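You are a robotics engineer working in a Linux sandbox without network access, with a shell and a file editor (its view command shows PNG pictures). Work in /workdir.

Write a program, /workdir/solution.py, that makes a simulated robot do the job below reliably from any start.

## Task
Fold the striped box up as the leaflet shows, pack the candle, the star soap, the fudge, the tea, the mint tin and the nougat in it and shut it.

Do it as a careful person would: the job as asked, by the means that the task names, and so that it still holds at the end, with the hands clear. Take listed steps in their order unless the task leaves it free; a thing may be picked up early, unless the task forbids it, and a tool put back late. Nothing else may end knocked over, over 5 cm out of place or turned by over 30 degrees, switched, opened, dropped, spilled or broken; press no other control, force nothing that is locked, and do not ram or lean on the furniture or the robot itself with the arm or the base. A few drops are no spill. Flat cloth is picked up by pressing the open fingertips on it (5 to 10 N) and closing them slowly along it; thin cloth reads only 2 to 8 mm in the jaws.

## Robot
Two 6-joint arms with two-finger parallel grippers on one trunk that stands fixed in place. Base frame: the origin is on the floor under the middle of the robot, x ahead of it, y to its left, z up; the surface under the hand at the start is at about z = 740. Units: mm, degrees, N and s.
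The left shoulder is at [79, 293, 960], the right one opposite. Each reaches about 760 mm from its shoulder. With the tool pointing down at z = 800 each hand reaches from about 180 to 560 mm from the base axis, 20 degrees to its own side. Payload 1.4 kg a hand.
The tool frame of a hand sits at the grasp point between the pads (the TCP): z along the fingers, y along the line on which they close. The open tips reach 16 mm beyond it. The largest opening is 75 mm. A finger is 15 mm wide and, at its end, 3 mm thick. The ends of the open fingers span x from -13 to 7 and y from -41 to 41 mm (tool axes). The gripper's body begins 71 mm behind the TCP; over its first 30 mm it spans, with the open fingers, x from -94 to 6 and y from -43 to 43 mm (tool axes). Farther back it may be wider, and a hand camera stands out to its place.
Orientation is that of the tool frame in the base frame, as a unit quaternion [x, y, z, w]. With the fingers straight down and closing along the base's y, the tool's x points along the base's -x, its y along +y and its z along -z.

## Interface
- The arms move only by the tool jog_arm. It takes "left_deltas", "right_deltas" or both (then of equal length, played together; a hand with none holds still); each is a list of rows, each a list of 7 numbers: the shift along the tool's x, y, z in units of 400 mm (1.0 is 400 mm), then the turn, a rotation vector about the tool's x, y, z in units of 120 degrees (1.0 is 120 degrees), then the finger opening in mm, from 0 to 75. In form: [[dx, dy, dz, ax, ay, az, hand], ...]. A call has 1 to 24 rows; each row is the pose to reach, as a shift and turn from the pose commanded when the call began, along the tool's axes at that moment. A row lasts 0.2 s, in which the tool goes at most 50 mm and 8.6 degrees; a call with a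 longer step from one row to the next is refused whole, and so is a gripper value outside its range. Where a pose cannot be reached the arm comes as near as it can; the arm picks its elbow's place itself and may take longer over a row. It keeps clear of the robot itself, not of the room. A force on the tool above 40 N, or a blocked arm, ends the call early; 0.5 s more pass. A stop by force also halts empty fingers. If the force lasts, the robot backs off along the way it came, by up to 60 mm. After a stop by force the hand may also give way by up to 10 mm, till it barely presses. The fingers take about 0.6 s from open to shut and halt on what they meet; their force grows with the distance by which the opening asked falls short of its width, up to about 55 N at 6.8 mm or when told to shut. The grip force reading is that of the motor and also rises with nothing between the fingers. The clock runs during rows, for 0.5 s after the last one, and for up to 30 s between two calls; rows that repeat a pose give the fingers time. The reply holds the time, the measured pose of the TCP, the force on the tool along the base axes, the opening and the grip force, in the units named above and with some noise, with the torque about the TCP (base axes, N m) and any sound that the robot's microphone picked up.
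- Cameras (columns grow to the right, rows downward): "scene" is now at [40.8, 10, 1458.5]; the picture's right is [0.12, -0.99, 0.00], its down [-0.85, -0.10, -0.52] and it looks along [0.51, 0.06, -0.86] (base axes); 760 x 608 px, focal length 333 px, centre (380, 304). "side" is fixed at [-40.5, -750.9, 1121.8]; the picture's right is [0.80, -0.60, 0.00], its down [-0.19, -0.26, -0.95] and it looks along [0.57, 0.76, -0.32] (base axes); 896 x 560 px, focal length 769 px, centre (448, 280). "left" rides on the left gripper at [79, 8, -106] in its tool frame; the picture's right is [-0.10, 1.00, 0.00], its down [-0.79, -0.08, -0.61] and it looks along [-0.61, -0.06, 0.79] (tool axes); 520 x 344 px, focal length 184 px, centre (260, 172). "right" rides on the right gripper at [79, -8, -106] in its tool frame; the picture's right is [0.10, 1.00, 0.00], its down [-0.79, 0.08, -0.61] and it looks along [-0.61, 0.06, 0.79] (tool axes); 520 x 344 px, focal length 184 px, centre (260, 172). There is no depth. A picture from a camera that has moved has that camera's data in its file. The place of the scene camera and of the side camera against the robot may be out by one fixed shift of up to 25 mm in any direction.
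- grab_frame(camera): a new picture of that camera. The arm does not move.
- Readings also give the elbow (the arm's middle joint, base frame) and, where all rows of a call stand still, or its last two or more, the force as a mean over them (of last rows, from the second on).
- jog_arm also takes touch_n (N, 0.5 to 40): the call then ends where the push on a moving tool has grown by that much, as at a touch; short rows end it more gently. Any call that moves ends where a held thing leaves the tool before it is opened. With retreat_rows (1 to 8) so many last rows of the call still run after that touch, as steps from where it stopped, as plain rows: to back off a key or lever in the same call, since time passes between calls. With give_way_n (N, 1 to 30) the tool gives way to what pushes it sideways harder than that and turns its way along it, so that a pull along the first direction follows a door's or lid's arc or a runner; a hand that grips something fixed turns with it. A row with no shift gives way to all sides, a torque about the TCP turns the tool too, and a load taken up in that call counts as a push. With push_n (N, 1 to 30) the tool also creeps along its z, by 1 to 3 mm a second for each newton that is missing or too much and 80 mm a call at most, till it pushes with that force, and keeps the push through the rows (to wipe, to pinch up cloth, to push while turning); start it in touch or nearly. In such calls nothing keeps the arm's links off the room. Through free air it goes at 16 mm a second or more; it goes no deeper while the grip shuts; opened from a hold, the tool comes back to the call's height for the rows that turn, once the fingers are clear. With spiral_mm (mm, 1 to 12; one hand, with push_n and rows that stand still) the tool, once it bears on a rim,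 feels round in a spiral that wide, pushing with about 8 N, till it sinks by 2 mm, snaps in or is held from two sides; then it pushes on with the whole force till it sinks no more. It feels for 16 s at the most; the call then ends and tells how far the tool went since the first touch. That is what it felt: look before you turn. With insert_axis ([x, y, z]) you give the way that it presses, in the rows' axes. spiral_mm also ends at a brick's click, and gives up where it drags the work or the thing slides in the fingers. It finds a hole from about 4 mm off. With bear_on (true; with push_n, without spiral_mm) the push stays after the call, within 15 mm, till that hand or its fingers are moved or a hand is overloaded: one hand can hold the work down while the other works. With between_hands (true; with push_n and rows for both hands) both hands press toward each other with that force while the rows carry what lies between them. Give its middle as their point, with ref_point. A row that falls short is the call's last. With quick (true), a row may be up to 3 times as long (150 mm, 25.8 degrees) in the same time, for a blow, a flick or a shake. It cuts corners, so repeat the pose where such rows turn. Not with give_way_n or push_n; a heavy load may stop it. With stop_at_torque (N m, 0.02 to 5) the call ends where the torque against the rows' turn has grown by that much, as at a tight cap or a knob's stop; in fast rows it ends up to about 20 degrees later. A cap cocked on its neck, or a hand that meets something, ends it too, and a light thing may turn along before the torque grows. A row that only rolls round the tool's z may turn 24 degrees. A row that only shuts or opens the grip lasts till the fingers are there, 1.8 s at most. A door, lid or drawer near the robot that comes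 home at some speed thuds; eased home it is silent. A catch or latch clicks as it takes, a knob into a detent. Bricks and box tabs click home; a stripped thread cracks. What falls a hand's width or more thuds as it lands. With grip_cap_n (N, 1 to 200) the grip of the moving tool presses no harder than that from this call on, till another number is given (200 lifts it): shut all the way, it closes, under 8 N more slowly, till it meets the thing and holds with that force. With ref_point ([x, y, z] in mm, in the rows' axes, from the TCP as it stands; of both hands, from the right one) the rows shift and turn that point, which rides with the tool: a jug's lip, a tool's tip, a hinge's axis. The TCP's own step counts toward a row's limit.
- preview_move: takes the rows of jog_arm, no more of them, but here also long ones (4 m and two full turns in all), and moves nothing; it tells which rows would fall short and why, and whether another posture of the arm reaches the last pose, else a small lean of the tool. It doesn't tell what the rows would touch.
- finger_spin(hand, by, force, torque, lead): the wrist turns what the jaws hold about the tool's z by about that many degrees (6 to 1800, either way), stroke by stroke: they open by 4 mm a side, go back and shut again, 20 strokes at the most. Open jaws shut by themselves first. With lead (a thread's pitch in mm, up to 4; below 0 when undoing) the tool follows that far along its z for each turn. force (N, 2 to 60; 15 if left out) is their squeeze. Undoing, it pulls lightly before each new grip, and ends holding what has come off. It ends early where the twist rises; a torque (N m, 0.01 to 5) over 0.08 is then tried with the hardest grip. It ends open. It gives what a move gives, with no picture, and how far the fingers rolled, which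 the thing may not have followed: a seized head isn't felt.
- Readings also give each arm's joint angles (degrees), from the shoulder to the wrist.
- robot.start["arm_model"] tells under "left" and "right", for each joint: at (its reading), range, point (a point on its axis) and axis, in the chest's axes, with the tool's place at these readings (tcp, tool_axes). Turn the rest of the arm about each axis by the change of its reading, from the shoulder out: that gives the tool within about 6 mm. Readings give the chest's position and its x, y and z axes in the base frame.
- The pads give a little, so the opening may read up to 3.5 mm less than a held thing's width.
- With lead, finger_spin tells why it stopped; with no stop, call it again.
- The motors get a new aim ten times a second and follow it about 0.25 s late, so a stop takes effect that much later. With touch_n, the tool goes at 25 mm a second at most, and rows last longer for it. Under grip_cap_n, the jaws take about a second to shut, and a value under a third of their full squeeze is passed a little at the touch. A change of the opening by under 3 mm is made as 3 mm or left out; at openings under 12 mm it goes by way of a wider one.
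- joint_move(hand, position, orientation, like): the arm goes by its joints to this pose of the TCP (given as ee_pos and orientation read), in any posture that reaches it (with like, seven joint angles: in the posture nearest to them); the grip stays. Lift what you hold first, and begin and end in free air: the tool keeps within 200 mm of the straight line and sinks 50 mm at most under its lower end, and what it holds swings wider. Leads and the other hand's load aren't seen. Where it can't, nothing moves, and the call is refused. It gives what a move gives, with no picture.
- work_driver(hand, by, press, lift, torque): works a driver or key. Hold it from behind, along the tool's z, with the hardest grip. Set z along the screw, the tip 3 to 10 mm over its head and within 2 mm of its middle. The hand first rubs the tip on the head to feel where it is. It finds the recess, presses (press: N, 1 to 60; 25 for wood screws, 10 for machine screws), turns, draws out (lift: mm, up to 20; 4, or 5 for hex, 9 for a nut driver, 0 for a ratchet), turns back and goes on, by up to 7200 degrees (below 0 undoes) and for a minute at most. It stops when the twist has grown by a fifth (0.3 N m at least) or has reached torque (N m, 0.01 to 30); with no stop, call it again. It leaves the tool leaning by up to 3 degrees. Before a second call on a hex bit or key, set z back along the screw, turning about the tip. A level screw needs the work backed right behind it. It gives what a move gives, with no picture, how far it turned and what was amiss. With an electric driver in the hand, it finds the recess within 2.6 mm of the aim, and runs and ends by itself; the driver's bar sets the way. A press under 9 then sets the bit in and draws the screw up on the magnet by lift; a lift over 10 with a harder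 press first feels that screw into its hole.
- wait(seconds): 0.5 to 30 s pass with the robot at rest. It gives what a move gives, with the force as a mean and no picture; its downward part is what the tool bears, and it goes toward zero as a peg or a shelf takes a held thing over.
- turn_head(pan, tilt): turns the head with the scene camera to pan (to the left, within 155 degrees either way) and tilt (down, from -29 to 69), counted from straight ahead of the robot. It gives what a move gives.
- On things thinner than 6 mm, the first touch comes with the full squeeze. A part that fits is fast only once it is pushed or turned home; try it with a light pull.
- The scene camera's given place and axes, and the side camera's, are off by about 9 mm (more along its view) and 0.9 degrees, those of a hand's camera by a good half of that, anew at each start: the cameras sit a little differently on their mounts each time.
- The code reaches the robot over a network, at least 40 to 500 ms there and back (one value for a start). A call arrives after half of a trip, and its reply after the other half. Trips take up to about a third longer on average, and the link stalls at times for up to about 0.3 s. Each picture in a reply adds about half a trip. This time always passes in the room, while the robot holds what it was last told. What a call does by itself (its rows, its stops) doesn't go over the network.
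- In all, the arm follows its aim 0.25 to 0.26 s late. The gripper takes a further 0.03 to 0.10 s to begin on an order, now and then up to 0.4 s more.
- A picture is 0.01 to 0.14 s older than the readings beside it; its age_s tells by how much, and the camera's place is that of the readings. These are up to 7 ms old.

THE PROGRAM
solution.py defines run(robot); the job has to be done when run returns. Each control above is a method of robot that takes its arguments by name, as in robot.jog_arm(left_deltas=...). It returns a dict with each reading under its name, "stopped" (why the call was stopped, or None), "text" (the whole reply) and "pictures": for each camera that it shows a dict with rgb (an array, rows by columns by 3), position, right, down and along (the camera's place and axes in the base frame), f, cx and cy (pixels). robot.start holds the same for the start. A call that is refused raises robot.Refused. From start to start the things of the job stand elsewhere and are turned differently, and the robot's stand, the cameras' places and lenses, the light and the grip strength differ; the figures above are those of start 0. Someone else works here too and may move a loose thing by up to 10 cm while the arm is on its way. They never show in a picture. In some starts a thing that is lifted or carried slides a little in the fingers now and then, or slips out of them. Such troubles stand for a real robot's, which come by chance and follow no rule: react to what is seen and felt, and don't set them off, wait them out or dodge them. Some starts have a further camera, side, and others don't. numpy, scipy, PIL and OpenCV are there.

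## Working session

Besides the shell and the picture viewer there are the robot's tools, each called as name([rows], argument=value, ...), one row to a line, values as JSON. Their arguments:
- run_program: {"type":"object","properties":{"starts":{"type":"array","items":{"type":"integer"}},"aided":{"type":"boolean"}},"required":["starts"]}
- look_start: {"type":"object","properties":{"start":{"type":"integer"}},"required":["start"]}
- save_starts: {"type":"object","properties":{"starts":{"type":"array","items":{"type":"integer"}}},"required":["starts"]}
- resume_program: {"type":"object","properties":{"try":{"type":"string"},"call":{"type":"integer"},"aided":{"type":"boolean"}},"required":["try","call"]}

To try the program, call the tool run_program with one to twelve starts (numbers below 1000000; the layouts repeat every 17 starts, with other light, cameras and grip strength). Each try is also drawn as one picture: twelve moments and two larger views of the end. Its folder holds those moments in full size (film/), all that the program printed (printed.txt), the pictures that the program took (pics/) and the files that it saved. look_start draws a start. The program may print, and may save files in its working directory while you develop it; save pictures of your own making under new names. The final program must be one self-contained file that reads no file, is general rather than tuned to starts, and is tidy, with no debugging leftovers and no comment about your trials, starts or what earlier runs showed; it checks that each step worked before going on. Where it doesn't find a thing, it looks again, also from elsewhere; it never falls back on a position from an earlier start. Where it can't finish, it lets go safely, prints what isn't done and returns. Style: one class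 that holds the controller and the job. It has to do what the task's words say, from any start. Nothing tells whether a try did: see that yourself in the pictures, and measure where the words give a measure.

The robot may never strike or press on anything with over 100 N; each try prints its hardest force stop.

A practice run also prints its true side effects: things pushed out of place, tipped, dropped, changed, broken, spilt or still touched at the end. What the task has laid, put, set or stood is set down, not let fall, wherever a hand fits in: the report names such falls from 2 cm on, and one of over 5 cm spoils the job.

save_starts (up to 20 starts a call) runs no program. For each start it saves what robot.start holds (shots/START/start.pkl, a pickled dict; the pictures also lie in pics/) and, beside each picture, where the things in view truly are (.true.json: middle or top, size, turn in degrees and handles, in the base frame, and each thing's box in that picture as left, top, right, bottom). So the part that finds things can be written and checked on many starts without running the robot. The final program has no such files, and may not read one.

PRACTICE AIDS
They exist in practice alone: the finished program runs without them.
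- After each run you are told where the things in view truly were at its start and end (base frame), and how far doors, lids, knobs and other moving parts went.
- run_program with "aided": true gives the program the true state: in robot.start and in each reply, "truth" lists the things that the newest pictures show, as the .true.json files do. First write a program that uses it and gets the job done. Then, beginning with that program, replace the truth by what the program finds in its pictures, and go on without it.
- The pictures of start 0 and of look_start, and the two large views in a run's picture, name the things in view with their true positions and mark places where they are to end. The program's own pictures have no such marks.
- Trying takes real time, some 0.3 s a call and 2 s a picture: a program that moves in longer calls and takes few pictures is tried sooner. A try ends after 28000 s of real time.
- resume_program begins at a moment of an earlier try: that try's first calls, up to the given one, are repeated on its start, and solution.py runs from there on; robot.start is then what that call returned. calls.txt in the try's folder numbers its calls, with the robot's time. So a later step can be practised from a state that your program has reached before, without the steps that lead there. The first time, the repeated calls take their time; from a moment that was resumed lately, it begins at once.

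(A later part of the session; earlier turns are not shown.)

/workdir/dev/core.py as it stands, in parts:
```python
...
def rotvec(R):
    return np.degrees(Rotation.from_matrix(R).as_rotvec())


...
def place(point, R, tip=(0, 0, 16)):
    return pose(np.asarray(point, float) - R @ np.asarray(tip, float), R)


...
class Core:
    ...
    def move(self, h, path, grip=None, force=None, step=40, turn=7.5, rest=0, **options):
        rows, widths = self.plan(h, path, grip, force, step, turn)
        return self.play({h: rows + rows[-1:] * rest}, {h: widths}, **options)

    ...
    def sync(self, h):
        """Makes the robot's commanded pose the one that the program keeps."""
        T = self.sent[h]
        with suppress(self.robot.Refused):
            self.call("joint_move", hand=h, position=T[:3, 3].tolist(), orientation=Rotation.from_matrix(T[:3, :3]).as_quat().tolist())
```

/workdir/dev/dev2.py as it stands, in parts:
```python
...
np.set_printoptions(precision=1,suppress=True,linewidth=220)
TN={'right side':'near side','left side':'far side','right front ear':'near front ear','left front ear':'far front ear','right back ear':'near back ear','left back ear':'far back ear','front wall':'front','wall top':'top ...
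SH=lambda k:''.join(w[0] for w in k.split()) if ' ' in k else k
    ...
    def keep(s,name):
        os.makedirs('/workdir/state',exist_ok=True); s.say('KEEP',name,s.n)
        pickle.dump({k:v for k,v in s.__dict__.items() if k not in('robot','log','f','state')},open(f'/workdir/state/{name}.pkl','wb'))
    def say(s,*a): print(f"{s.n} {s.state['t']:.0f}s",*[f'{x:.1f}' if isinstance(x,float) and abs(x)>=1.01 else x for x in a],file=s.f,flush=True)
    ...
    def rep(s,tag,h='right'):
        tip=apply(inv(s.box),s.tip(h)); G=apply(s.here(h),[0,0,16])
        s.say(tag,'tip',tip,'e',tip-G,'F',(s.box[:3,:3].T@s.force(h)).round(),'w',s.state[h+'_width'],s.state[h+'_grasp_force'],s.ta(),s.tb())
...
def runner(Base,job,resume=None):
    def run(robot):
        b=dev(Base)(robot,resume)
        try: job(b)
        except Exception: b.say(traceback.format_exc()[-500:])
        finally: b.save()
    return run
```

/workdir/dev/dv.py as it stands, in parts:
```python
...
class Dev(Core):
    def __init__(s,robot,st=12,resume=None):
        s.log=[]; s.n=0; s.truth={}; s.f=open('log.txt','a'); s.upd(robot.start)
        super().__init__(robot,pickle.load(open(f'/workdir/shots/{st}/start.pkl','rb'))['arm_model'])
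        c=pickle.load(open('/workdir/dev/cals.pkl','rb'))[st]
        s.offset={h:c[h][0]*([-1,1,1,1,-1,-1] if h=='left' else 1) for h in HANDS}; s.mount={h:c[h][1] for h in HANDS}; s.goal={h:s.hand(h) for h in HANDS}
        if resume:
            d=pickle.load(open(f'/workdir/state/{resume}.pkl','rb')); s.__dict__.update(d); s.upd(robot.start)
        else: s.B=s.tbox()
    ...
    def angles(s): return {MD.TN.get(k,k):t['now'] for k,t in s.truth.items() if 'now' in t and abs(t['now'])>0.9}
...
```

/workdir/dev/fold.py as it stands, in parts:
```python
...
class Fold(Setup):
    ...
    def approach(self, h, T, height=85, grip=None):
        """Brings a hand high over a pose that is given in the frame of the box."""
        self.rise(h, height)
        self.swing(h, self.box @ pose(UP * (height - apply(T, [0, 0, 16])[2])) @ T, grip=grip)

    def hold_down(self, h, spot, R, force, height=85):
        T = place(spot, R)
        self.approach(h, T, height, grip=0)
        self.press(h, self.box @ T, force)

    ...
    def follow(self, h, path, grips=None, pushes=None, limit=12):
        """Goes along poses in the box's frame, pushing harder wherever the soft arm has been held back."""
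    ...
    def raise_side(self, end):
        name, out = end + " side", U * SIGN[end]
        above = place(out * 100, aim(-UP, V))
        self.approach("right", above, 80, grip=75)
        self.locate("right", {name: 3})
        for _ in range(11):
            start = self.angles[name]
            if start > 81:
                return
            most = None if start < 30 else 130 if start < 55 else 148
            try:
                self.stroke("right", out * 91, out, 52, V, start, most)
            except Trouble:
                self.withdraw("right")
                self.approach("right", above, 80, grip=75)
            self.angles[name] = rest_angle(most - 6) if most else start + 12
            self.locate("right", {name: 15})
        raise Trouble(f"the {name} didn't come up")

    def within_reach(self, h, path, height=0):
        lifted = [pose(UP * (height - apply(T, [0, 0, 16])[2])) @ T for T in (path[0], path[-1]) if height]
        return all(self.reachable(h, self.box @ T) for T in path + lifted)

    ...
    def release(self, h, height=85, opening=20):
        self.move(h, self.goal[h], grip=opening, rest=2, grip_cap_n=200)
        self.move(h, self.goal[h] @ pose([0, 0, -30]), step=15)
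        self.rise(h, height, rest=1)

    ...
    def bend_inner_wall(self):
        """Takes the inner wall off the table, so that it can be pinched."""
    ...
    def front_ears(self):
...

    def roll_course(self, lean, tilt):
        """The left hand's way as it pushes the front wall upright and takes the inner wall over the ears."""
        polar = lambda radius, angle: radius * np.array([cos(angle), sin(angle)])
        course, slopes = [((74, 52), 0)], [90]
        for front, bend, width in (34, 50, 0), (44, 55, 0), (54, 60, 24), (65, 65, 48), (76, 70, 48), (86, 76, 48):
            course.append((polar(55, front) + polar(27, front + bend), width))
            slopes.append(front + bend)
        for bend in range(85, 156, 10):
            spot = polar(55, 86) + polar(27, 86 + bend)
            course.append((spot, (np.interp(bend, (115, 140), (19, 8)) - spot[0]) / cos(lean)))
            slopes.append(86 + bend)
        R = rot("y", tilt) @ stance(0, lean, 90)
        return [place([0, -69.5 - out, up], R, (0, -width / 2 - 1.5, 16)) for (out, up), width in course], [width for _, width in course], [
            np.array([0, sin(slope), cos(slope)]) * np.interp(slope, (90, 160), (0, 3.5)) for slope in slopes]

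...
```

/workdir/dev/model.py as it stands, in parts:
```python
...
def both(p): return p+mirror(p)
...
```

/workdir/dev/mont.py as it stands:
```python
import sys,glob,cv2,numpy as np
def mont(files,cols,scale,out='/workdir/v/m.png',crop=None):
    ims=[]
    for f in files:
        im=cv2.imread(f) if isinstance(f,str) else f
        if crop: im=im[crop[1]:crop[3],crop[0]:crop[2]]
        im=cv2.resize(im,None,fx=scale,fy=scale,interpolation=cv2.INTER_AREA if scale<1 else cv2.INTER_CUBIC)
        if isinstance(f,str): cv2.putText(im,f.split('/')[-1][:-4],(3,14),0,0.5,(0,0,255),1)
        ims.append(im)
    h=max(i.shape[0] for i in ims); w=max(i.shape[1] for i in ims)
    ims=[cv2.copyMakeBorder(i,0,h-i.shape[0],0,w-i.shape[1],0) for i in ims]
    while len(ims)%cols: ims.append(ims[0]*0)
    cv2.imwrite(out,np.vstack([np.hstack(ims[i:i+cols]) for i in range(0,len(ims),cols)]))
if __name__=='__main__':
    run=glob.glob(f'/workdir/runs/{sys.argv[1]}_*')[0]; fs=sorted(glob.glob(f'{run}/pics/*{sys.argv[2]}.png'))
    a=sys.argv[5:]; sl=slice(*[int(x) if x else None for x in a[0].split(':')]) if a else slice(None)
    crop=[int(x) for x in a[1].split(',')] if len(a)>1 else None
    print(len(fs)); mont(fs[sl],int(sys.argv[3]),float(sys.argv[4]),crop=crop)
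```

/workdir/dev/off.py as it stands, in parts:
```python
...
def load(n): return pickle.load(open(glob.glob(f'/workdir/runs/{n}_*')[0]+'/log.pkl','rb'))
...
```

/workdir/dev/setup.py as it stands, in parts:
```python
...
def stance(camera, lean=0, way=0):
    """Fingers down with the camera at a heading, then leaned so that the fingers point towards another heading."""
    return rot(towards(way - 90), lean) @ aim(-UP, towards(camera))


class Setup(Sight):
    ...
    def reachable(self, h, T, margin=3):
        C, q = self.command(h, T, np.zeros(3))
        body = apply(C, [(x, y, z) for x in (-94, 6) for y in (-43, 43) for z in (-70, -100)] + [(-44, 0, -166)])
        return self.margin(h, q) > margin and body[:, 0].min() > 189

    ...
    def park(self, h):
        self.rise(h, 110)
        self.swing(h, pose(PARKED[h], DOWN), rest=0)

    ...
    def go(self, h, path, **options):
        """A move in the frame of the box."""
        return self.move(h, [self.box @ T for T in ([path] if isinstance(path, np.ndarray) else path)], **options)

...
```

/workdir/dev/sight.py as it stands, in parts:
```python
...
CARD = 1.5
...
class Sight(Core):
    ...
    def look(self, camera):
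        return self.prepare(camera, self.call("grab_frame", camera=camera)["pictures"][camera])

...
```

View /workdir/start0/pics/000_scene.png

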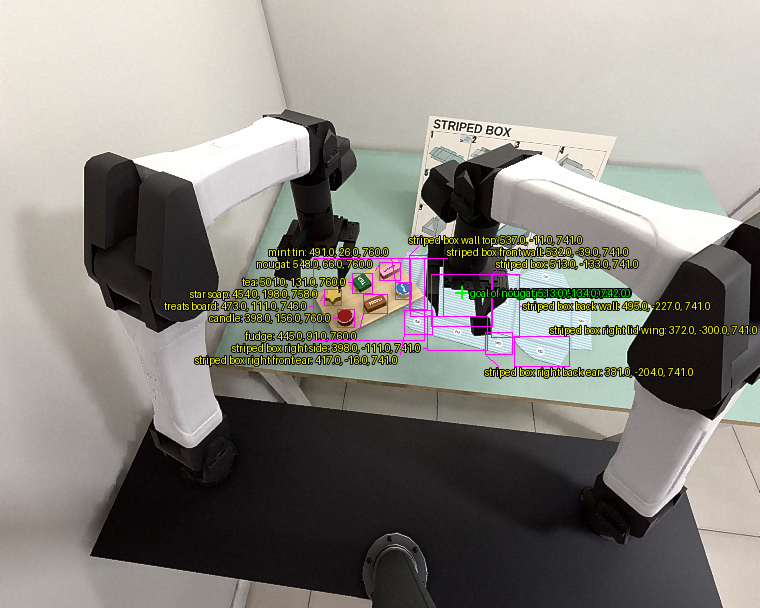

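View /workdir/runs/037_start12/film.png

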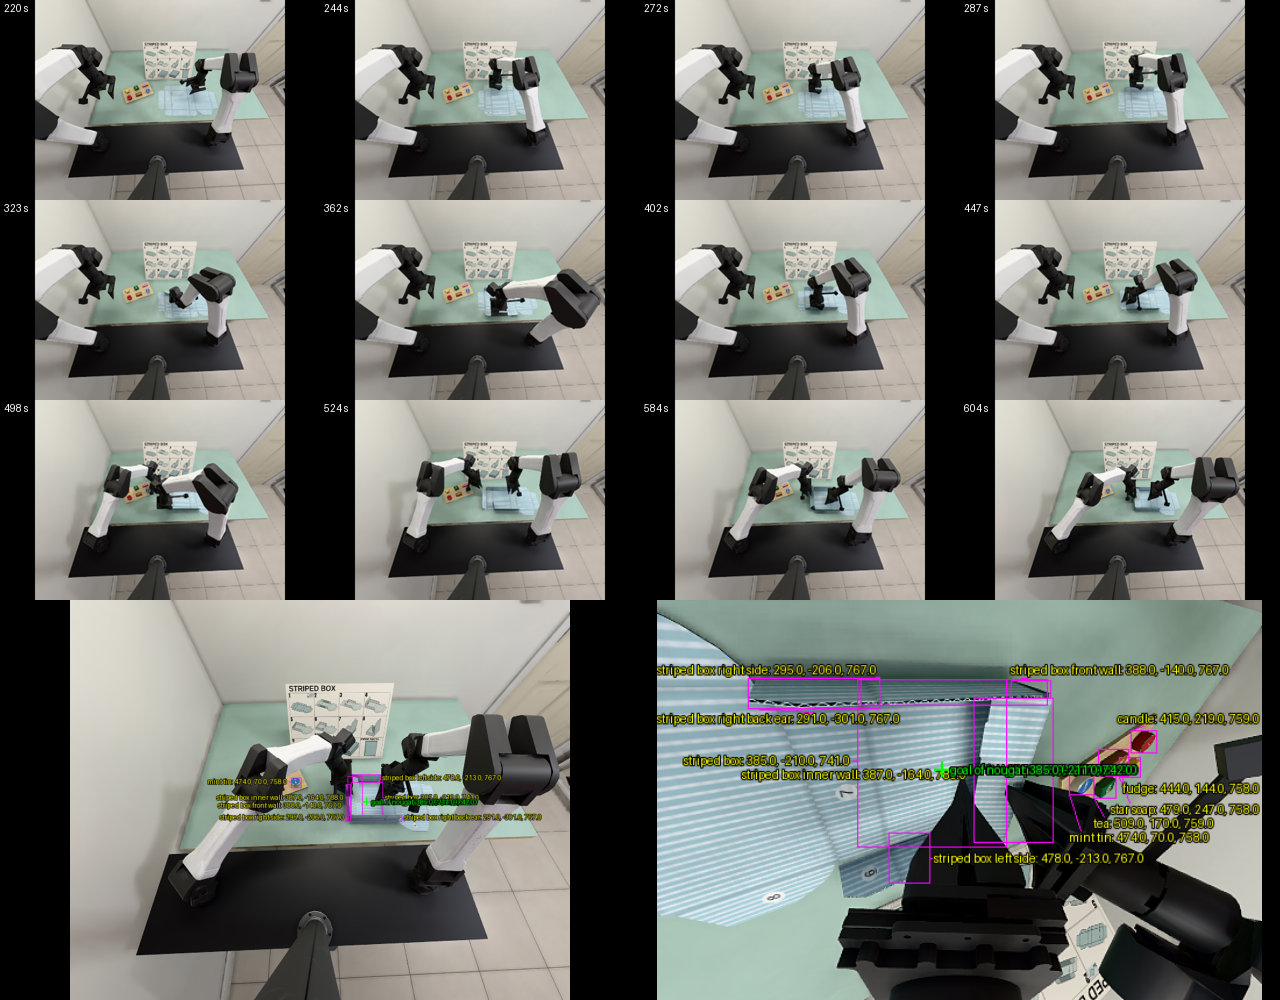

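```bash
cd /workdir; ls v pics shots/12 shots/12/pics; ls runs/037_start12/pics | tail -12; python3 -c "
import json
d=json.load(open('shots/12/pics/000_scene.true.json'))
for t in (d if isinstance(d,list) else d.get('things',d)): print(json.dumps(t)[:420])
"
```

```text
pics:

shots/12:
pics
start.pkl

shots/12/pics:
000_left.json
000_left.png
000_left.true.json
000_right.json
000_right.png
000_right.true.json
000_scene.json
000_scene.png
000_scene.true.json
000_side.json
000_side.png
000_side.true.json

v:
a.png
b.png
c.png
d.png
m.png
268_right.json
268_right.png
284_right.json
284_right.png
304_right.json
304_right.png
331_left.json
331_left.png
335_left.json
335_left.png
336_scene.json
336_scene.png
{"name": "striped box", "centre": [349.0, -190.0, 741.0], "size": [182.0, 139.0, 2.0], "yaw": 172.0, "tilt": 0, "foot_top_z": [740.0, 742.0], "box": [413, 287, 468, 352]}
{"name": "candle", "centre": [415.0, 219.0, 759.0], "size": [37.0, 37.0, 20.0], "yaw": 26.0, "tilt": 0, "foot_top_z": [749.0, 769.0], "box": [279, 289, 295, 305]}
{"name": "striped box inside", "top": [349.0, -192.0, 742.0], "size": [156.0, 106.0], "yaw": 172.0}
{"name": "star soap", "centre": [479.0, 247.0, 758.0], "size": [44.0, 42.0, 18.0], "yaw": 13.0, "tilt": 0, "foot_top_z": [749.0, 767.0], "box": [272, 272, 288, 285]}
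{"name": "fudge", "centre": [444.0, 144.0, 758.0], "size": [52.0, 26.0, 19.0], "yaw": 109.0, "tilt": 0, "foot_top_z": [749.0, 768.0], "box": [305, 279, 327, 295]}
{"name": "tea", "centre": [509.0, 170.0, 759.0], "size": [38.0, 38.0, 20.0], "yaw": 28.0, "tilt": 0, "foot_top_z": [749.0, 769.0], "box": [299, 259, 317, 276]}
{"name": "mint tin", "centre": [474.0, 70.0, 758.0], "size": [39.0, 39.0, 18.0], "yaw": 10.0, "tilt": 0, "foot_top_z": [749.0, 767.0], "box": [336, 270, 351, 285]}
{"name": "nougat", "centre": [539.0, 96.0, 758.0], "size": [52.0, 24.0, 18.0], "yaw": 116.0, "tilt": 0, "foot_top_z": [749.0, 767.0], "box": [325, 251, 345, 266]}
{"name": "striped box front wall", "centre": [363.0, -96.0, 741.0], "moves": "turns", "axis": [0.99, -0.15, 0.0], "pivot": [359.0, -122.0, 741.0], "now": -0.0, "shut_open": [90.0, 0.0], "box": [392, 284, 416, 347]}
{"name": "striped box wall top", "centre": [367.0, -68.0, 741.0], "moves": "turns", "axis": [0.99, -0.15, 0.0], "pivot": [367.0, -70.0, 741.0], "now": -0.0, "shut_open": [90.0, 0.0], "box": [391, 284, 398, 344]}
{"name": "striped box inner wall", "centre": [371.0, -40.0, 741.0], "handles": [[374.0, -22.0, 741.0]], "moves": "turns", "axis": [0.99, -0.15, 0.0], "pivot": [368.0, -65.0, 741.0], "now": -0.0, "shut_open": [90.0, 0.0], "box": [371, 284, 396, 343]}
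{"name": "striped box right front ear", "centre": [248.0, -78.0, 741.0], "handles": [[255.0, -56.0, 741.0]], "moves": "turns", "axis": [0.99, -0.15, 0.0], "pivot": [243.0, -107.0, 741.0], "now": -0.0, "shut_open": [90.0, 0.0], "box": [389, 345, 414, 366]}
{"name": "striped box right side", "centre": [233.0, -173.0, 741.0], "moves": "turns", "axis": [0.15, 0.99, 0.0], "pivot": [259.0, -177.0, 741.0], "now": -0.0, "shut_open": [90.0, 0.0], "box": [412, 347, 468, 373]}
{"name": "treats board", "centre": [477.0, 157.0, 744.0], "size": [140.0, 240.0, 9.0], "yaw": 22.0, "tilt": 0, "foot_top_z": [740.0, 749.0], "box": [265, 248, 361, 316]}
{"name": "striped box left front ear", "centre": [479.0, -112.0, 741.0], "handles": [[472.0, -88.0, 741.0]], "moves": "turns", "axis": [0.99, -0.15, 0.0], "pivot": [475.0, -141.0, 741.0], "now": -0.0, "shut_open": [90.0, 0.0], "box": [396, 270, 414, 285]}
{"name": "striped box left side", "centre": [465.0, -207.0, 741.0], "moves": "turns", "axis": [-0.15, -0.99, 0.0], "pivot": [439.0, -204.0, 741.0], "now": -0.0, "shut_open": [90.0, 0.0], "box": [420, 271, 466, 290]}
```

```bash
cd /workdir; python3 - <<'EOF_PY'
import re
s=open('dev/fold.py').read()
i=s.index('    def roll_course')
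s=s[:i]+'''    def roll_course(self, tilt, u=0):
        """The left hand's way as it pushes the front wall up to the ears, takes the inner wall over them and straddles both."""
        polar = lambda radius, angle: radius * np.array([cos(angle), sin(angle)])
        course = [(34, 50, 22, 0), (44, 55, 22, 0), (54, 60, 22, 20), (65, 63, 20, 40), (74, 65, 16, 46), (80, 68, 12, 46), (80, 80, 8, 46),
                  (80, 92, 4, 46), (80, 104, 0, 42), (80, 116, 0, 36), (81, 128, 0, 31), (83, 140, 0, 25), (86, 152, 0, 19), (89, 164, 0, 14)]
        spots = [(74, 52)] + [polar(55, front) + polar(27, front + bend) for front, bend, *_ in course]
        course.insert(0, course[0])
        path = [place([u, -69.5 - out, up], rot("y", tilt) @ stance(0, lean, 90), (0, -width / 2 - 1.5, 16)) for (out, up), (*_, lean, width) in zip(spots, course)]
        pushes = [np.array([0, sin(front + bend) * (bend < 100), cos(front + bend)]) * np.interp(front + bend, (90, 160), (0, 3.5)) for front, bend, *_ in course]
        return path, [width for *_, width in course], pushes

    def lift_front_wall(self, lift):
        self.hold_down("right", [40, 15, CARD], stance(0, 32, 270), 22)
        self.rep("holder")
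        self.go("left", lift[1:], step=8, rest=10)
        self.rep("lifted", "left")
        self.go("left", lift[-2:6:-1], step=8)
        self.release("left", 110)
        self.rep("released", "left")

    def roll_inner_wall(self):
        for tilt, u in (0, 0), (12, 0), (20, 0), (24, 10), (24, 25):
            path, widths, pushes = self.roll_course(tilt, u)
            if self.within_reach("left", path, 75):
                break
        self.say("roll", tilt, u)
        self.approach("left", path[0], 110, grip=0)
        self.go("left", path[0], step=20)
        self.follow("left", path[1:], widths[1:], pushes[1:])
        self.look("left")
'''
open('dev/fold.py','w').write(s)
EOF_PY
cat > solution.py <<'EOF_S'
import sys; sys.path.insert(0,'/workdir/dev')
from dev2 import *
from fold import *
def job(b):
    b.lift_front_wall(b.lift); b.keep('f'); b.roll_inner_wall(); b.keep('g')
    b.move('left',b.goal['left'],grip=0,rest=5,grip_cap_n=30); b.look('left'); b.rep('squeezed','left')
    b.move('left',b.goal['left'],grip=0,rest=5,grip_cap_n=200); b.look('left'); b.look('scene'); b.rep('squeezed','left')
run=runner(Fold,job,'e')
EOF_S
python3 - <<'EOF_PY'
import sys,pickle; sys.path.insert(0,'/workdir/dev')
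from fold import *
b=Fold.__new__(Fold); b.__dict__.update(pickle.load(open('/workdir/state/e.pkl','rb')))
print(b.box[:3,3])
for tilt,u in (0,0),(12,0),(20,0),(24,10),(24,25),(-12,0):
    p,w,_=b.roll_course(tilt,u); print(tilt,u,[int(b.reachable('left',b.box@T)) for T in p], b.within_reach('left',p,75), (b.box@p[-1])[:3,2])
EOF_PY
```

```text
[ 373.36704635 -209.37710911  740.        ]
0 0 [1, 1, 1, 1, 1, 1, 0, 0, 0, 0, 0, 0, 0, 0, 0] False [ 0.  0. -1.]
12 0 [1, 1, 1, 1, 1, 1, 1, 1, 0, 0, 0, 0, 0, 0, 0] False [ 0.20763648 -0.01069401 -0.9781476 ]
20 0 [1, 1, 1, 1, 1, 1, 1, 1, 1, 1, 1, 1, 1, 1, 1] False [ 0.34156742 -0.01759193 -0.93969262]
24 10 [1, 1, 1, 1, 1, 1, 1, 1, 1, 1, 1, 1, 1, 1, 1] True [ 0.40619826 -0.02092064 -0.91354546]
24 25 [1, 1, 1, 1, 1, 1, 1, 1, 1, 1, 1, 1, 1, 1, 1] True [ 0.40619826 -0.02092064 -0.91354546]
-12 0 [1, 1, 0, 0, 0, 0, 0, 0, 0, 0, 0, 0, 0, 0, 0] False [-0.20763648  0.01069401 -0.9781476 ]
```

resume_program(try="runs/037_start12", call=260, aided=true)

```text
start 12: the program ran to its end; ended at 602 s after 31 calls; force stops 0; side effects: treats is still touched; treats front is still touched; treats roll is still touched; treats inner is still touched; picture: runs/038_start12/film.png
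truly, at the start (base frame, mm): striped box middle [349.0, -190.0, 741.0], turned 172.0 degrees; candle middle [415.0, 219.0, 759.0], turned 26.0 degrees; striped box inside top [349.0, -192.0, 742.0], turned 172.0 degrees; star soap middle [479.0, 247.0, 758.0], turned 13.0 degrees; fudge middle [444.0, 144.0, 758.0], turned 109.0 degrees; tea middle [509.0, 170.0, 759.0], turned 28.0 degrees; mint tin middle [474.0, 70.0, 758.0], turned 10.0 degrees; nougat middle [539.0, 96.0, 758.0], turned 116.0 degrees; striped box front wall middle [363.0, -96.0, 741.0], turned to -0.0 degrees (shut 90.0, open 0.0); striped box wall top middle [367.0, -68.0, 741.0], turned to -0.0 degrees (shut 90.0, open 0.0); striped box inner wall middle [371.0, -40.0, 741.0], turned to -0.0 degrees (shut 90.0, open 0.0); striped box right front ear middle [248.0, -78.0, 741.0], turned to -0.0 degrees (shut 90.0, open 0.0); striped box right side middle [233.0, -173.0, 741.0], turned to -0.0 degrees (shut 90.0, open 0.0); treats board middle [477.0, 157.0, 744.0], turned 22.0 degrees; striped box left front ear middle [479.0, -112.0, 741.0], turned to -0.0 degrees (shut 90.0, open 0.0); striped box left side middle [465.0, -207.0, 741.0], turned to -0.0 degrees (shut 90.0, open 0.0)
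truly, at the end (base frame, mm): striped box middle [386.0, -210.0, 741.0], turned 177.0 degrees; candle middle [415.0, 219.0, 759.0], turned 26.0 degrees; striped box inside top [386.0, -211.0, 742.0], turned 177.0 degrees; star soap middle [479.0, 247.0, 758.0], turned 13.0 degrees; fudge middle [444.0, 144.0, 758.0], turned 109.0 degrees; tea middle [509.0, 170.0, 759.0], turned 28.0 degrees; mint tin middle [474.0, 70.0, 758.0], turned 10.0 degrees; nougat middle [539.0, 96.0, 758.0], turned 116.0 degrees; striped box wall top middle [389.0, -141.0, 795.0], turned to 9.9 degrees (shut 90.0, open 0.0); striped box inner wall middle [388.0, -156.0, 777.0], turned to 134.1 degrees (shut 90.0, open 0.0); striped box front wall middle [389.0, -141.0, 767.0], turned to 90.5 degrees (shut 90.0, open 0.0); striped box right side middle [294.0, -206.0, 767.0], turned to 88.7 degrees (shut 90.0, open 0.0); striped box right front ear middle [326.0, -140.0, 767.0], turned to 90.0 degrees (shut 90.0, open 0.0); striped box back wall middle [381.0, -305.0, 741.0], turned to 0.2 degrees (shut 90.0, open 0.0); striped box right back ear middle [290.0, -301.0, 767.0], turned to -0.2 degrees (shut 90.0, open 0.0); striped box left front ear middle [452.0, -145.0, 768.0], turned to 89.9 degrees (shut 90.0, open 0.0)
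truly, parts that move: striped box front wall turns from 90 (shut) to 0 (open) degrees: -0 at the start, -0.2 to 92.4 on the way, 90.5 at the end; striped box wall top turns from 90 (shut) to 0 (open) degrees: -0 at the start, -1.3 to 12.3 on the way, 9.9 at the end; striped box inner wall turns from 90 (shut) to 0 (open) degrees: -0 at the start, -0.2 to 134.1 on the way, 134.1 at the end; striped box right front ear turns from 90 (shut) to 0 (open) degrees: -0 at the start, -6.9 to 137.6 on the way, 90 at the end; striped box right side turns from 90 (shut) to 0 (open) degrees: -0 at the start, -0 to 141.1 on the way, 88.7 at the end; striped box left front ear turns from 90 (shut) to 0 (open) degrees: -0 at the start, -17.1 to 138.6 on the way, 89.9 at the end; striped box left side turns from 90 (shut) to 0 (open) degrees: -0 at the start, -0 to 145.5 on the way, 80.4 at the end; striped box back wall turns from 90 (shut) to 0 (open) degrees: -0 at the start, -1.1 to 0.2 on the way, 0.2 at the end
```

```bash
cd /workdir; cut -c1-200 runs/038_start12/log.txt | sed 's/fbe=-4//' | tail -22; python3 dev/mont.py 038 left 2 1.3 -3:
```

```text
264 564s holder tip [41.5 23.1  0.8] e [ 1.5  8.1 -3. ] F [-3. -0. 22.] w 0.0 40.4 top=2 inner=53 nfe=78 ns=78 ffe=79 fs=83  [386 -210 0 y178 t0]
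265 570s lifted tip [ 68.5 -91.   83.2] e [-0.7 -1.5 -2.6] F [ 2. -5. -3.] w 1.8 10.9 front=63 inner=31 nfe=82 ns=76 ffe=79 fs=80  [386 -210 0 y178 t0]
269 576s released tip [  80.6 -126.9  106.8] e [ 0.1  0.1 -3.2] F [-2.  2. -2.] w 19.8 0.1 front=31 inner=43 nfe=79 ns=76 ffe=79 fs=80  [386 -210 0 y178 t0]
269 576s KEEP f 269
269 576s roll 24 10
272 580s follow 0 [0. 0. 0.] tip [   7.9 -118.7   56.4] e [-1.9  0.6 -0.7] F [ 2. -3.  1.] w 0.0 45.5 front=34 top=2 inner=51 nfe=79 ns=76 ffe=79 fs=80  [386 -210 0 y178 t0]
273 581s follow 1 [ 0.5 -0.   0.7] tip [   8.8 -105.4   64.2] e [-1.   0.8 -0.2] F [ 2. -3.  1.] w 0.0 45.0 front=45 top=2 inner=54 nfe=79 ns=76 ffe=79 fs=80  [386 -210 0 y178 t0]
274 583s follow 2 [0.8 0.3 0.7] tip [  7.3 -99.1  64.3] e [-0.9  2.4 -0.9] F [ 1. -4.  1.] w 19.8 0.0 front=56 top=4 inner=64 nfe=79 ns=76 ffe=81 fs=80  [386 -210 0 y178 t0]
275 584s follow 3 [ 1.2 -0.1  1.1] tip [  7.3 -95.8  63.7] e [ 0.3  0.5 -0.7] F [ 2. -2.  1.] w 40.0 0.1 front=65 top=5 inner=69 nfe=82 ns=75 ffe=83 fs=80  [386 -210 0 y178 t0]
276 585s follow 4 [ 1.3 -0.3  0.8] tip [  7.6 -88.   63.4] e [ 0.3 -0.2 -1. ] F [ 3. -6.  1.] w 46.4 0.2 front=73 top=6 inner=73 nfe=84 ns=74 ffe=85 fs=80  [386 -210 0 y178 t0]
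277 586s follow 5 [ 1.4 -0.5  0.6] tip [  8.1 -79.7  63.9] e [0.2 0.4 0.1] F [ 2. -5.  1.] w 46.4 0.0 front=80 top=6 inner=73 nfe=92 ns=74 ffe=87 fs=80  [386 -210 0 y178 t0]
278 587s follow 6 [ 1.3 -0.9 -0.2] tip [  8.2 -74.5  62.4] e [-0.4  3.5  2.2] F [ 2. -6.  4.] w 46.4 0.3 front=86 top=6 inner=74 nfe=101 ns=75 ffe=92 fs=80  [386 -210 0 y178 t0]
279 588s follow 7 [ 1.3 -1.9 -0.9] tip [  7.2 -70.3  60.8] e [-2.2  6.4  4.4] F [ 2. -1.  6.] w 46.4 0.6 front=92 top=6 inner=75 nfe=110 ns=77 ffe=101 fs=80  [386 -210 0 y178 t0]
280 590s follow 8 [ 1.3 -3.1 -2. ] tip [  7.5 -67.8  59. ] e [-2.5  6.8  6.7] F [ 2.  1. 13.] w 41.8 0.5 front=92 top=7 inner=76 nfe=113 ns=79 ffe=102 fs=80  [385 -210 0 y178 t0]
281 590s follow 9 [ 1.3 -3.6 -3.9] tip [  7.9 -65.8  54.9] e [-2.1  6.8  8.1] F [ 2.  0. 18.] w 35.6 0.5 front=92 top=9 inner=84 nfe=113 ns=83 ffe=99 fs=80  [385 -210 0 y178 t0]
282 592s follow 10 [ 0.9 -4.1 -6.3] tip [  8.7 -65.3  51.6] e [-1.3  6.2 10.3] F [ 4. -1. 22.] w 31.0 0.2 front=92 top=11 inner=84 nfe=114 ns=84 ffe=99 fs=80  [386 -210 0 y178 t0]
283 593s follow 11 [ 0.3 -4.3 -9.5] tip [  9.8 -63.9  46.5] e [-0.2  6.6 10.3] F [ 3.  1. 27.] w 24.8 1.1 front=92 top=12 inner=84 nfe=114 ns=85 ffe=99 fs=80  [386 -210 0 y178 t0]
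284 594s follow 12 [ -0.6  -4.5 -12.6] tip [ 10.4 -64.   42.4] e [ 0.4  6.  10.4] F [ 5.  1. 32.] w 21.2 14.6 front=91 top=7 inner=92 nfe=113 ns=86 ffe=98 fs=80  [386 -210 0 y178 t0]
285 596s follow 13 [ -1.2  -3.6 -12.4] tip [  9.  -65.   41.9] e [-1.   6.1 12.8] F [ 7.  1. 35.] w 18.7 24.9 front=91 inner=101 nfe=112 ns=88 ffe=97 fs=80  [386 -210 0 y178 t0]
286 596s KEEP g 286
288 599s squeezed tip [  7.1 -66.1  51. ] e [-2.9  4.9 21.8] F [ 5. -3. 26.] w 7.2 15.3 front=90 top=8 inner=127 nfe=90 ns=89 ffe=90 fs=80  [386 -210 0 y178 t0]
291 601s squeezed tip [  6.7 -66.6  50.8] e [-3.3  4.5 21.6] F [ 6. -5. 26.] w 4.0 58.9 front=90 top=10 inner=134 nfe=90 ns=89 ffe=90 fs=80  [386 -210 0 y177 t0]
3
```

View /workdir/v/m.png

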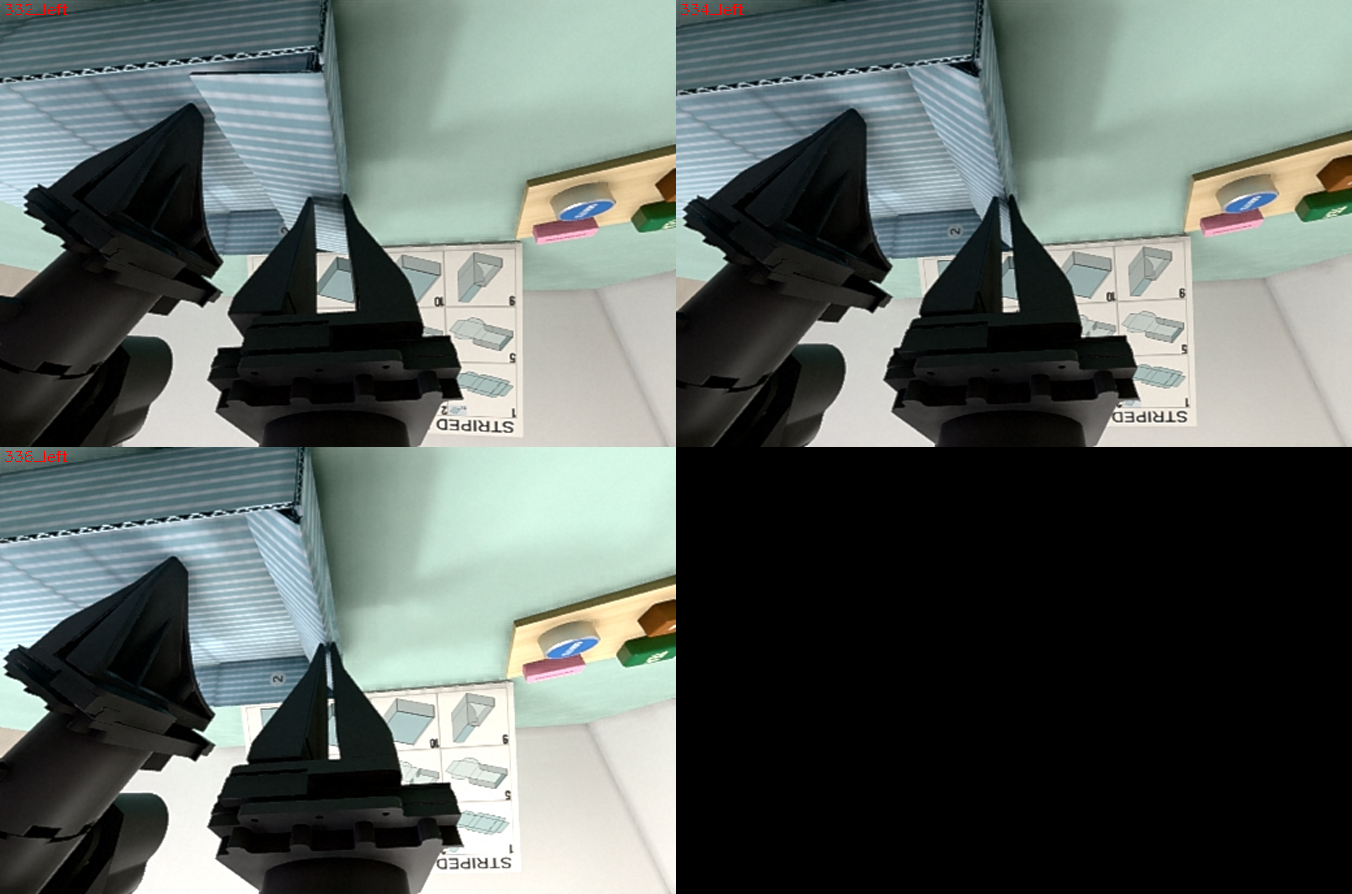

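```bash
cd /workdir; grep -v '#' runs/037_start12/log.txt | cut -c1-170 | head -42
```

```text
80 228s   see right 0.99 128 [-1.2 -0.8  0.5] -0.0 fs 0>-1~2(0)
84 233s light tip [-110.2   -0.1    0.2] e [-0.8 -0.1 -0.6] F [-1. -1. 10.] w 68.0 5.5  [394 -194 0 y177 t0]
85 235s closed tip [-107.    -0.6   -3.7] e [ 2.5 -0.6 -4.5] F [-2. -1. 25.] w 68.0 5.3  [394 -194 0 y177 t0]
86 238s rolled tip [-92.2  -0.   14.9] e [ 7.  -0.  -7.4] F [ 4.  1. 24.] w 53.3 0.1 fs=12 [393 -194 0 y177 t0]
89 242s   see right 0.99 123 [-1.9  0.8  0.9] -0.1 fs 11>12~3(12)
93 248s closed tip [-104.2   -1.4   -2.8] e [ 4.2 -1.4 -4.3] F [-2. -1. 24.] w 64.4 15.9 fs=12 [393 -194 0 y177 t0]
94 252s rolled tip [-93.1  -2.5  14.6] e [ 3.9 -2.5 -6.8] F [-4.  1. 17.] w 51.1 0.0 fs=51 [388 -194 0 y178 t0]
97 256s   see right 1.00 122 [ 6.9 -1.   0.8] 0.7 fs 24>24~2(24)
101 262s closed tip [-100.4   -1.3   -2.3] e [ 4.6 -1.3 -3.8] F [-3. -1. 23.] w 64.4 9.6 fs=26 [386 -194 0 y178 t0]
102 266s rolled tip [-88.6  -3.3  13.1] e [ 2.9 -3.3 -6.4] F [-4.  3. 16.] w 44.6 4.5 fs=76 [381 -194 0 y179 t0]
105 270s   see right 1.00 115 [ 8.  -2.2  0.8] 0.8 fs 36>35~2(36)
110 276s closed tip [-93.2  -1.5  -1.1] e [ 6.8 -1.5 -4.2] F [-3. -1. 22.] w 58.3 0.1 fs=49 [379 -195 0 y179 t0]
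111 279s rolled tip [-77.4  -0.6   4. ] e [ 7.  -0.6 -5. ] F [-1. -2. 24.] w 37.8 0.0 fs=92 [380 -195 0 y179 t0]
112 282s shut 20 tip [-70.9  -1.    7.5] e [ 3.  -1.  -2.3] F [ 0. -1. 14.] w 19.8 0.0 fs=130 [381 -194 0 y179 t0]
115 287s   see right 0.97 103 [0.4 1.  0.7] 0.1 fs 72>68~2(68)
120 293s closed tip [-72.    0.   -1.1] e [ 5.2  0.  -3.8] F [-4. -1. 21.] w 64.8 0.2 fs=70 [379 -194 0 y179 t0]
121 296s rolled tip [-68.2  -0.4   9.6] e [ 3.7 -0.4 -2.3] F [-1. -1. 20.] w 60.8 0.2 fs=90 [379 -194 0 y179 t0]
122 302s shut 26 tip [-51.2  -1.4  10.1] e [ 2.2 -1.4 -1.4] F [-2.  0. 10.] w 24.8 1.4 ffe=-17 fs=146 fbe=-17 [380 -194 0 y179 t0]
125 307s   see right 0.96 104 [ 0.4 -0.6  0.6] -0.2 fs 84>80~2(82)
130 314s closed tip [-66.   -0.1  -0.4] e [ 2.4 -0.1 -3.7] F [-2. -1. 22.] w 61.2 0.0 ffe=-2 fs=82 fbe=-2 [380 -194 0 y179 t0]
131 316s rolled tip [-62.8  -0.2  10.5] e [ 2.8 -0.2 -2.1] F [-2.  0. 17.] w 60.8 0.0 ffe=-2 fs=97 fbe=-2 [380 -194 0 y179 t0]
132 323s shut 30 tip [-46.2  -1.3  11.1] e [ 1.8 -1.3 -2.2] F [-3.  1.  9.] w 27.4 1.3 ffe=-16 fs=145 fbe=-16 [379 -194 0 y179 t0]
135 327s   see right 0.90 96 [ 2.5 -2.6  0.6] 0.5 fs 84>83~2(85)
138 331s   see right 0.93 115 [ 0.  -1.2 -0.6] -0.4 ns 0>-2~2(0)
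143 338s light tip [114.2   1.2   2.6] e [ 4.7  1.2 -1.4] F [ 1.  1. 10.] w 65.9 0.1 ffe=-4 fs=85 fbe=-4 [376 -193 0 y179 t0]
144 340s closed tip [116.6   0.8   1.7] e [ 7.1  0.8 -2.3] F [-2. -1. 22.] w 60.8 3.8 ffe=-4 fs=85 fbe=-4 [374 -193 0 y179 t0]
145 343s rolled tip [100.    1.4  21.8] e [ 0.8  1.4 -3.8] F [ 7.  2. 11.] w 55.8 0.0 ns=13 ffe=-4 fs=85 fbe=-4 [377 -192 0 y180 t0]
148 347s   see right 0.87 92 [ 0.   0.2 -0.8] 0.7 ns 10>12~3(13)
153 354s closed tip [111.   -0.9   2.6] e [ 2.7 -0.9 -2.4] F [ 1.  0. 13.] w 64.1 9.5 ns=13 ffe=-4 fs=85 fbe=-4 [376 -192 0 y180 t0]
154 358s rolled tip [96.5 -0.7 20.2] e [-0.4 -0.7 -4.6] F [ 6.  1. 10.] w 50.4 1.3 ns=55 ffe=-4 fs=84 fbe=-4 [383 -192 0 y179 t0]
157 362s   see right 0.92 90 [-7.2 -0.3 -0.5] -0.2 ns 24>26~3(24)
162 369s closed tip [106.   -2.6   2.3] e [ 1.7 -2.6 -2.3] F [ 3. -1. 16.] w 65.9 5.2 ns=25 ffe=-4 fs=84 fbe=-4 [383 -192 0 y179 t0]
163 372s rolled tip [93.2 -1.6 18. ] e [ 3.  -1.6 -4.2] F [ 6. -1. 14.] w 43.6 4.8 ns=71 ffe=-4 fs=84 fbe=-4 [393 -194 0 y179 t0]
166 376s   see right 0.90 81 [-9.6  2.1 -0.4] -0.8 ns 38>35~3(32)
171 383s closed tip [100.4  -2.1   2.2] e [ 0.4 -2.1 -2.3] F [ 1. -0. 13.] w 57.6 1.3 ns=43 ffe=-4 fs=84 fbe=-4 [393 -194 0 y179 t0]
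172 386s rolled tip [89.5 -1.7  9.2] e [ 5.1 -1.7 -1.1] F [ 4.  0. 14.] w 38.9 0.0 ns=84 ffe=-4 fs=84 fbe=-4 [392 -194 0 y179 t0]
173 389s shut 20 tip [77.6 -1.6  9.4] e [ 3.6 -1.6 -1.8] F [ 5. -0. 10.] w 18.7 0.1 ns=124 ffe=-4 fs=84 fbe=-4 [392 -194 0 y179 t0]
176 393s   see right 0.86 86 [1.7 0.4 0.1] 0.0 ns 72>65~2(62)
181 400s closed tip [79.1 -0.4  1.4] e [-0.4 -0.4 -2.9] F [ 3. -1. 17.] w 64.1 0.0 ns=66 ffe=-4 fs=84 fbe=-4 [392 -194 0 y179 t0]
182 402s rolled tip [73.  -0.2 11.4] e [-0.2 -0.2 -1.7] F [ 3. -0. 15.] w 57.2 0.0 ns=90 ffe=-4 fs=84 fbe=-4 [391 -194 0 y179 t0]
183 408s shut 25 tip [56.6 -0.2 11.4] e [ 1.4 -0.2 -1.1] F [ 2.  0. 11.] w 24.8 1.2 nfe=-7 ns=141 ffe=-4 fs=84 nbe=-7 fbe=-4 [391 -194 0 y179 t0]
186 412s   see right 0.91 93 [1.7 0.1 0.2] 0.1 ns 84>81~1(79)
```

```bash
cd /workdir; python3 - <<'EOF_PY'
s=open('dev/fold.py').read()
s=s.replace('''        for _ in range(11):
            start = self.angles[name]
            if start > 81:
                return
            most = None if start < 30 else 130 if start < 55 else 148
''','''        most = None
        for _ in range(11):
            start = self.angles[name]
            if start > 87:
                return
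            most = None if start < 30 else 130 if start < 55 else min(most + (92 - start) / 0.65, 174) if most and most > 130 else 162
''')
open('dev/fold.py','w').write(s)
EOF_PY
cat > solution.py <<'EOF_S'
import sys; sys.path.insert(0,'/workdir/dev')
from dev2 import *
from fold import *
def job(b):
    b.angles['far side']=80.; b.angles['near side']=79.
    b.raise_side('far'); b.raise_side('near'); b.keep('c2')
    b.bend_inner_wall(); b.keep('d2'); b.lift=b.front_ears(); b.keep('e2')
    b.lift_front_wall(b.lift); b.keep('f2'); b.roll_inner_wall(); b.keep('g2')
    b.move('left',b.goal['left'],grip=0,rest=5,grip_cap_n=30); b.look('left'); b.rep('squeezed','left')
    b.move('left',b.goal['left'],grip=0,rest=5,grip_cap_n=200); b.look('left'); b.look('scene'); b.rep('squeezed','left')
run=runner(Fold,job,'c')
EOF_S
```

```text
(no output)
```

resume_program(try="runs/037_start12", call=186, aided=true)

```text
start 12: the program ran to its end; ended at 567 s after 83 calls; force stops 0; side effects: none; picture: runs/039_start12/film.png
truly, at the start (base frame, mm): striped box middle [349.0, -190.0, 741.0], turned 172.0 degrees; candle middle [415.0, 219.0, 759.0], turned 26.0 degrees; striped box inside top [349.0, -192.0, 742.0], turned 172.0 degrees; star soap middle [479.0, 247.0, 758.0], turned 13.0 degrees; fudge middle [444.0, 144.0, 758.0], turned 109.0 degrees; tea middle [509.0, 170.0, 759.0], turned 28.0 degrees; mint tin middle [474.0, 70.0, 758.0], turned 10.0 degrees; nougat middle [539.0, 96.0, 758.0], turned 116.0 degrees; striped box front wall middle [363.0, -96.0, 741.0], turned to -0.0 degrees (shut 90.0, open 0.0); striped box wall top middle [367.0, -68.0, 741.0], turned to -0.0 degrees (shut 90.0, open 0.0); striped box inner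 wall middle [371.0, -40.0, 741.0], turned to -0.0 degrees (shut 90.0, open 0.0); striped box right front ear middle [248.0, -78.0, 741.0], turned to -0.0 degrees (shut 90.0, open 0.0); striped box right side middle [233.0, -173.0, 741.0], turned to -0.0 degrees (shut 90.0, open 0.0); treats board middle [477.0, 157.0, 744.0], turned 22.0 degrees; striped box left front ear middle [479.0, -112.0, 741.0], turned to -0.0 degrees (shut 90.0, open 0.0); striped box left side middle [465.0, -207.0, 741.0], turned to -0.0 degrees (shut 90.0, open 0.0)
truly, at the end (base frame, mm): striped box middle [376.0, -195.0, 741.0], turned 176.0 degrees; candle middle [415.0, 219.0, 759.0], turned 26.0 degrees; striped box inside top [376.0, -196.0, 742.0], turned 176.0 degrees; star soap middle [479.0, 247.0, 758.0], turned 13.0 degrees; fudge middle [444.0, 144.0, 758.0], turned 109.0 degrees; tea middle [509.0, 170.0, 759.0], turned 28.0 degrees; mint tin middle [474.0, 70.0, 758.0], turned 10.0 degrees; nougat middle [539.0, 96.0, 758.0], turned 116.0 degrees; striped box inner wall middle [385.0, -51.0, 760.0], turned to 45.4 degrees (shut 90.0, open 0.0); striped box right front ear middle [316.0, -117.0, 769.0], turned to 77.4 degrees (shut 90.0, open 0.0); striped box wall top middle [384.0, -71.0, 741.0], turned to 1.2 degrees (shut 90.0, open 0.0); striped box back wall middle [369.0, -290.0, 741.0], turned to 0.0 degrees (shut 90.0, open 0.0); striped box right side middle [283.0, -188.0, 767.0], turned to 84.8 degrees (shut 90.0, open 0.0); striped box left side middle [467.0, -201.0, 767.0], turned to 90.1 degrees (shut 90.0, open 0.0); striped box front wall middle [382.0, -99.0, 741.0], turned to -0.0 degrees (shut 90.0, open 0.0); striped box right back ear middle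 [273.0, -283.0, 766.0], turned to -6.2 degrees (shut 90.0, open 0.0)
truly, parts that move: striped box front wall turns from 90 (shut) to 0 (open) degrees: -0 at the start, -0.2 to 0.5 on the way, -0 at the end; striped box wall top turns from 90 (shut) to 0 (open) degrees: -0 at the start, -0.2 to 12.3 on the way, 1.2 at the end; striped box inner wall turns from 90 (shut) to 0 (open) degrees: -0 at the start, -0.3 to 91.6 on the way, 45.4 at the end; striped box right front ear turns from 90 (shut) to 0 (open) degrees: -0 at the start, -24.5 to 135.4 on the way, 77.4 at the end; striped box right side turns from 90 (shut) to 0 (open) degrees: -0 at the start, -0 to 148.2 on the way, 84.8 at the end; striped box left front ear turns from 90 (shut) to 0 (open) degrees: -0 at the start, -30.1 to 0.1 on the way, -14.4 at the end; striped box left side turns from 90 (shut) to 0 (open) degrees: -0 at the start, -0 to 153 on the way, 90.1 at the end; striped box back wall turns from 90 (shut) to 0 (open) degrees: -0 at the start, -0.2 to 0.2 on the way, 0 at the end
```

```bash
cd /workdir; cut -c1-200 runs/039_start12/log.txt | sed 's/[nf]be=-[0-9]*//g' | grep -v -e closed -e rolled -e light
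```

```text
189 416s   see right 0.89 94 [-3.3 -0.5  0.6] 0.8 fs 80>85~1(84)
196 433s    # ['stopped in row 24 (right hand): the held thing left the tool; the commanded pose is now the measured one']
197 435s shut 19 tip [-43.2  -2.5   7.8] e [ 1.  -2.5 -1.8] F [-3. -0. 10.] w 18.7 5.2 ns=79 ffe=-30 fs=153  [388 -193 0 y179 t0]
200 439s   see right 0.86 89 [ 5.9 -5.8  0.1] 0.2 fs 93>91~1(90)
203 443s   see right 0.71 53 [ 2.1 -0.7  0.2] -0.8 ns 79>80~2(79)
210 458s shut 19 tip [57.6  0.8  9.9] e [13.4  0.8 -1.6] F [-0. -1. 11.] w 17.6 3.0 nfe=-24 ns=148 ffe=-14 fs=90   [384 -193 0 y180 t0]
213 463s   see right 0.67 72 [1.3 3.6 0.5] 0.5 ns 93>87~1(86)
213 463s KEEP c2 213
217 469s   see right 0.79 80 [ 0.9 -0.9  0.2] 0.3 inner 0>1~2(-0)
227 485s   see right 0.45 79 [-9.6  0.9 -1.1] -0.3 inner 15>14~3(18)
236 500s   see right 0.44 59 [-11.9   3.   -1. ] -1.0 inner 29>27~3(34)
243 512s shut 29 tip [  51.6 -115.     8. ] e [11.6  1.7 -1.7] F [-1.  0. 20.] w 27.7 0.0 top=12 inner=92 nfe=-6 ns=86 ffe=-14 fs=90   [384 -194 0 y179 t0]
246 516s   see right 0.81 47 [-4.1 -0.5 -0.1] -0.7 inner 48>50~4(45)
246 516s KEEP d2 246
251 529s pinched tip [ -65.3 -142.2   28.4] e [-2.8  3.5  0.1] F [ 2. -1.  1.] w 1.8 14.8 inner=52 nfe=-6 ns=85 ffe=-14 fs=90   [381 -194 0 y179 t0]
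254 539s pinched tip [  96.5 -102.6   36.9] e [ 5.5 -0.1  1.2] F [-0. -0.  1.] w 1.4 25.2 inner=52 ns=91 ffe=-14 fs=90   [380 -194 0 y178 t0]
256 548s twisted tip [ 73.9 -41.9  34.3] e [ 6.  -1.4 -1.5] F [-2. -1.  2.] w 1.4 22.7 top=2 inner=51 nfe=135 ns=92 ffe=-14 fs=90   [375 -194 0 y176 t0]
261 554s   see right 0.85 96 [7.4 1.2 0.3] -2.1 nfe 82>82~15(77) ns 87>87~8(85)
268 566s    # ["left hand out of reach, approached as far as the arm can: row 3 (row 3: the arm would meet the robot's body; short by 3.0 mm and 0.0 degrees)"]
269 566s ^^^^^^^^^^^^^^^^^^^^^^^^^^^^^^^^^^^^^^^^^^^^^^^^^^^^^^^^^^^^^^^^^^^^^^^^
  File "/workdir/dev/core.py", line 231, in move
    return self.play({h: rows + rows[-1:] * rest}, {h: widths}, **options)
           ~~~~~~~~~^^^^^^^^^^^^^^^^^^^^^^^^^^^^^^^^^^^^^^^^^^^^^^^^^^^^^^
  File "/workdir/dev/core.py", line 203, in play
    raise Trouble(why)
core.Trouble: left hand out of reach, approached as far as the arm can: row 3 (row 3: the arm would meet the robot's body; short by 3.0 mm and 0.0 degrees)
```

```bash
cd /workdir; cat > solution.py <<'EOF_S'
import sys; sys.path.insert(0,'/workdir/dev')
from dev2 import *
from fold import *
def job(b):
    h='left'
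    out=[]
    def prev(h,Ts):
        rows=[]
        for T in Ts:
            D=inv(b.sent[h])@T; rows.append([*map(float,D[:3,3]/400),*map(float,rotvec(D[:3,:3])/120),40.])
        return b.robot.preview_move(**{h+'_deltas':rows})
    for hh in HANDS: b.sync(hh)
    b.park('right')
    first=True
    for y,z in (-140,770),(-140,850),(0,770),(100,770):
        for cam,lean,way in [(180,0,0),(180,22,0),(180,35,0),(180,22,180),(90,0,0),(90,22,0),(90,35,0),(90,22,270),(180,25,270),(135,25,315),(45,0,0),(225,0,0),(45,25,315)]:
            R=stance(cam,lean,way)
            Ts=[place([x,y,z],R) for x in range(340,148,-8)]
            try: r=prev(h,Ts)
            except b.robot.Refused as e: b.say('ref',e); continue
            if first: b.say({k:str(v)[:300] for k,v in r.items() if k not in('truth',)}); first=False
            out.append((y,z,cam,lean,way,Ts,r['text']))
    pickle.dump(out,open('prev.pkl','wb'))
run=runner(Fold,job)
EOF_S
```

```text
(no output)
```

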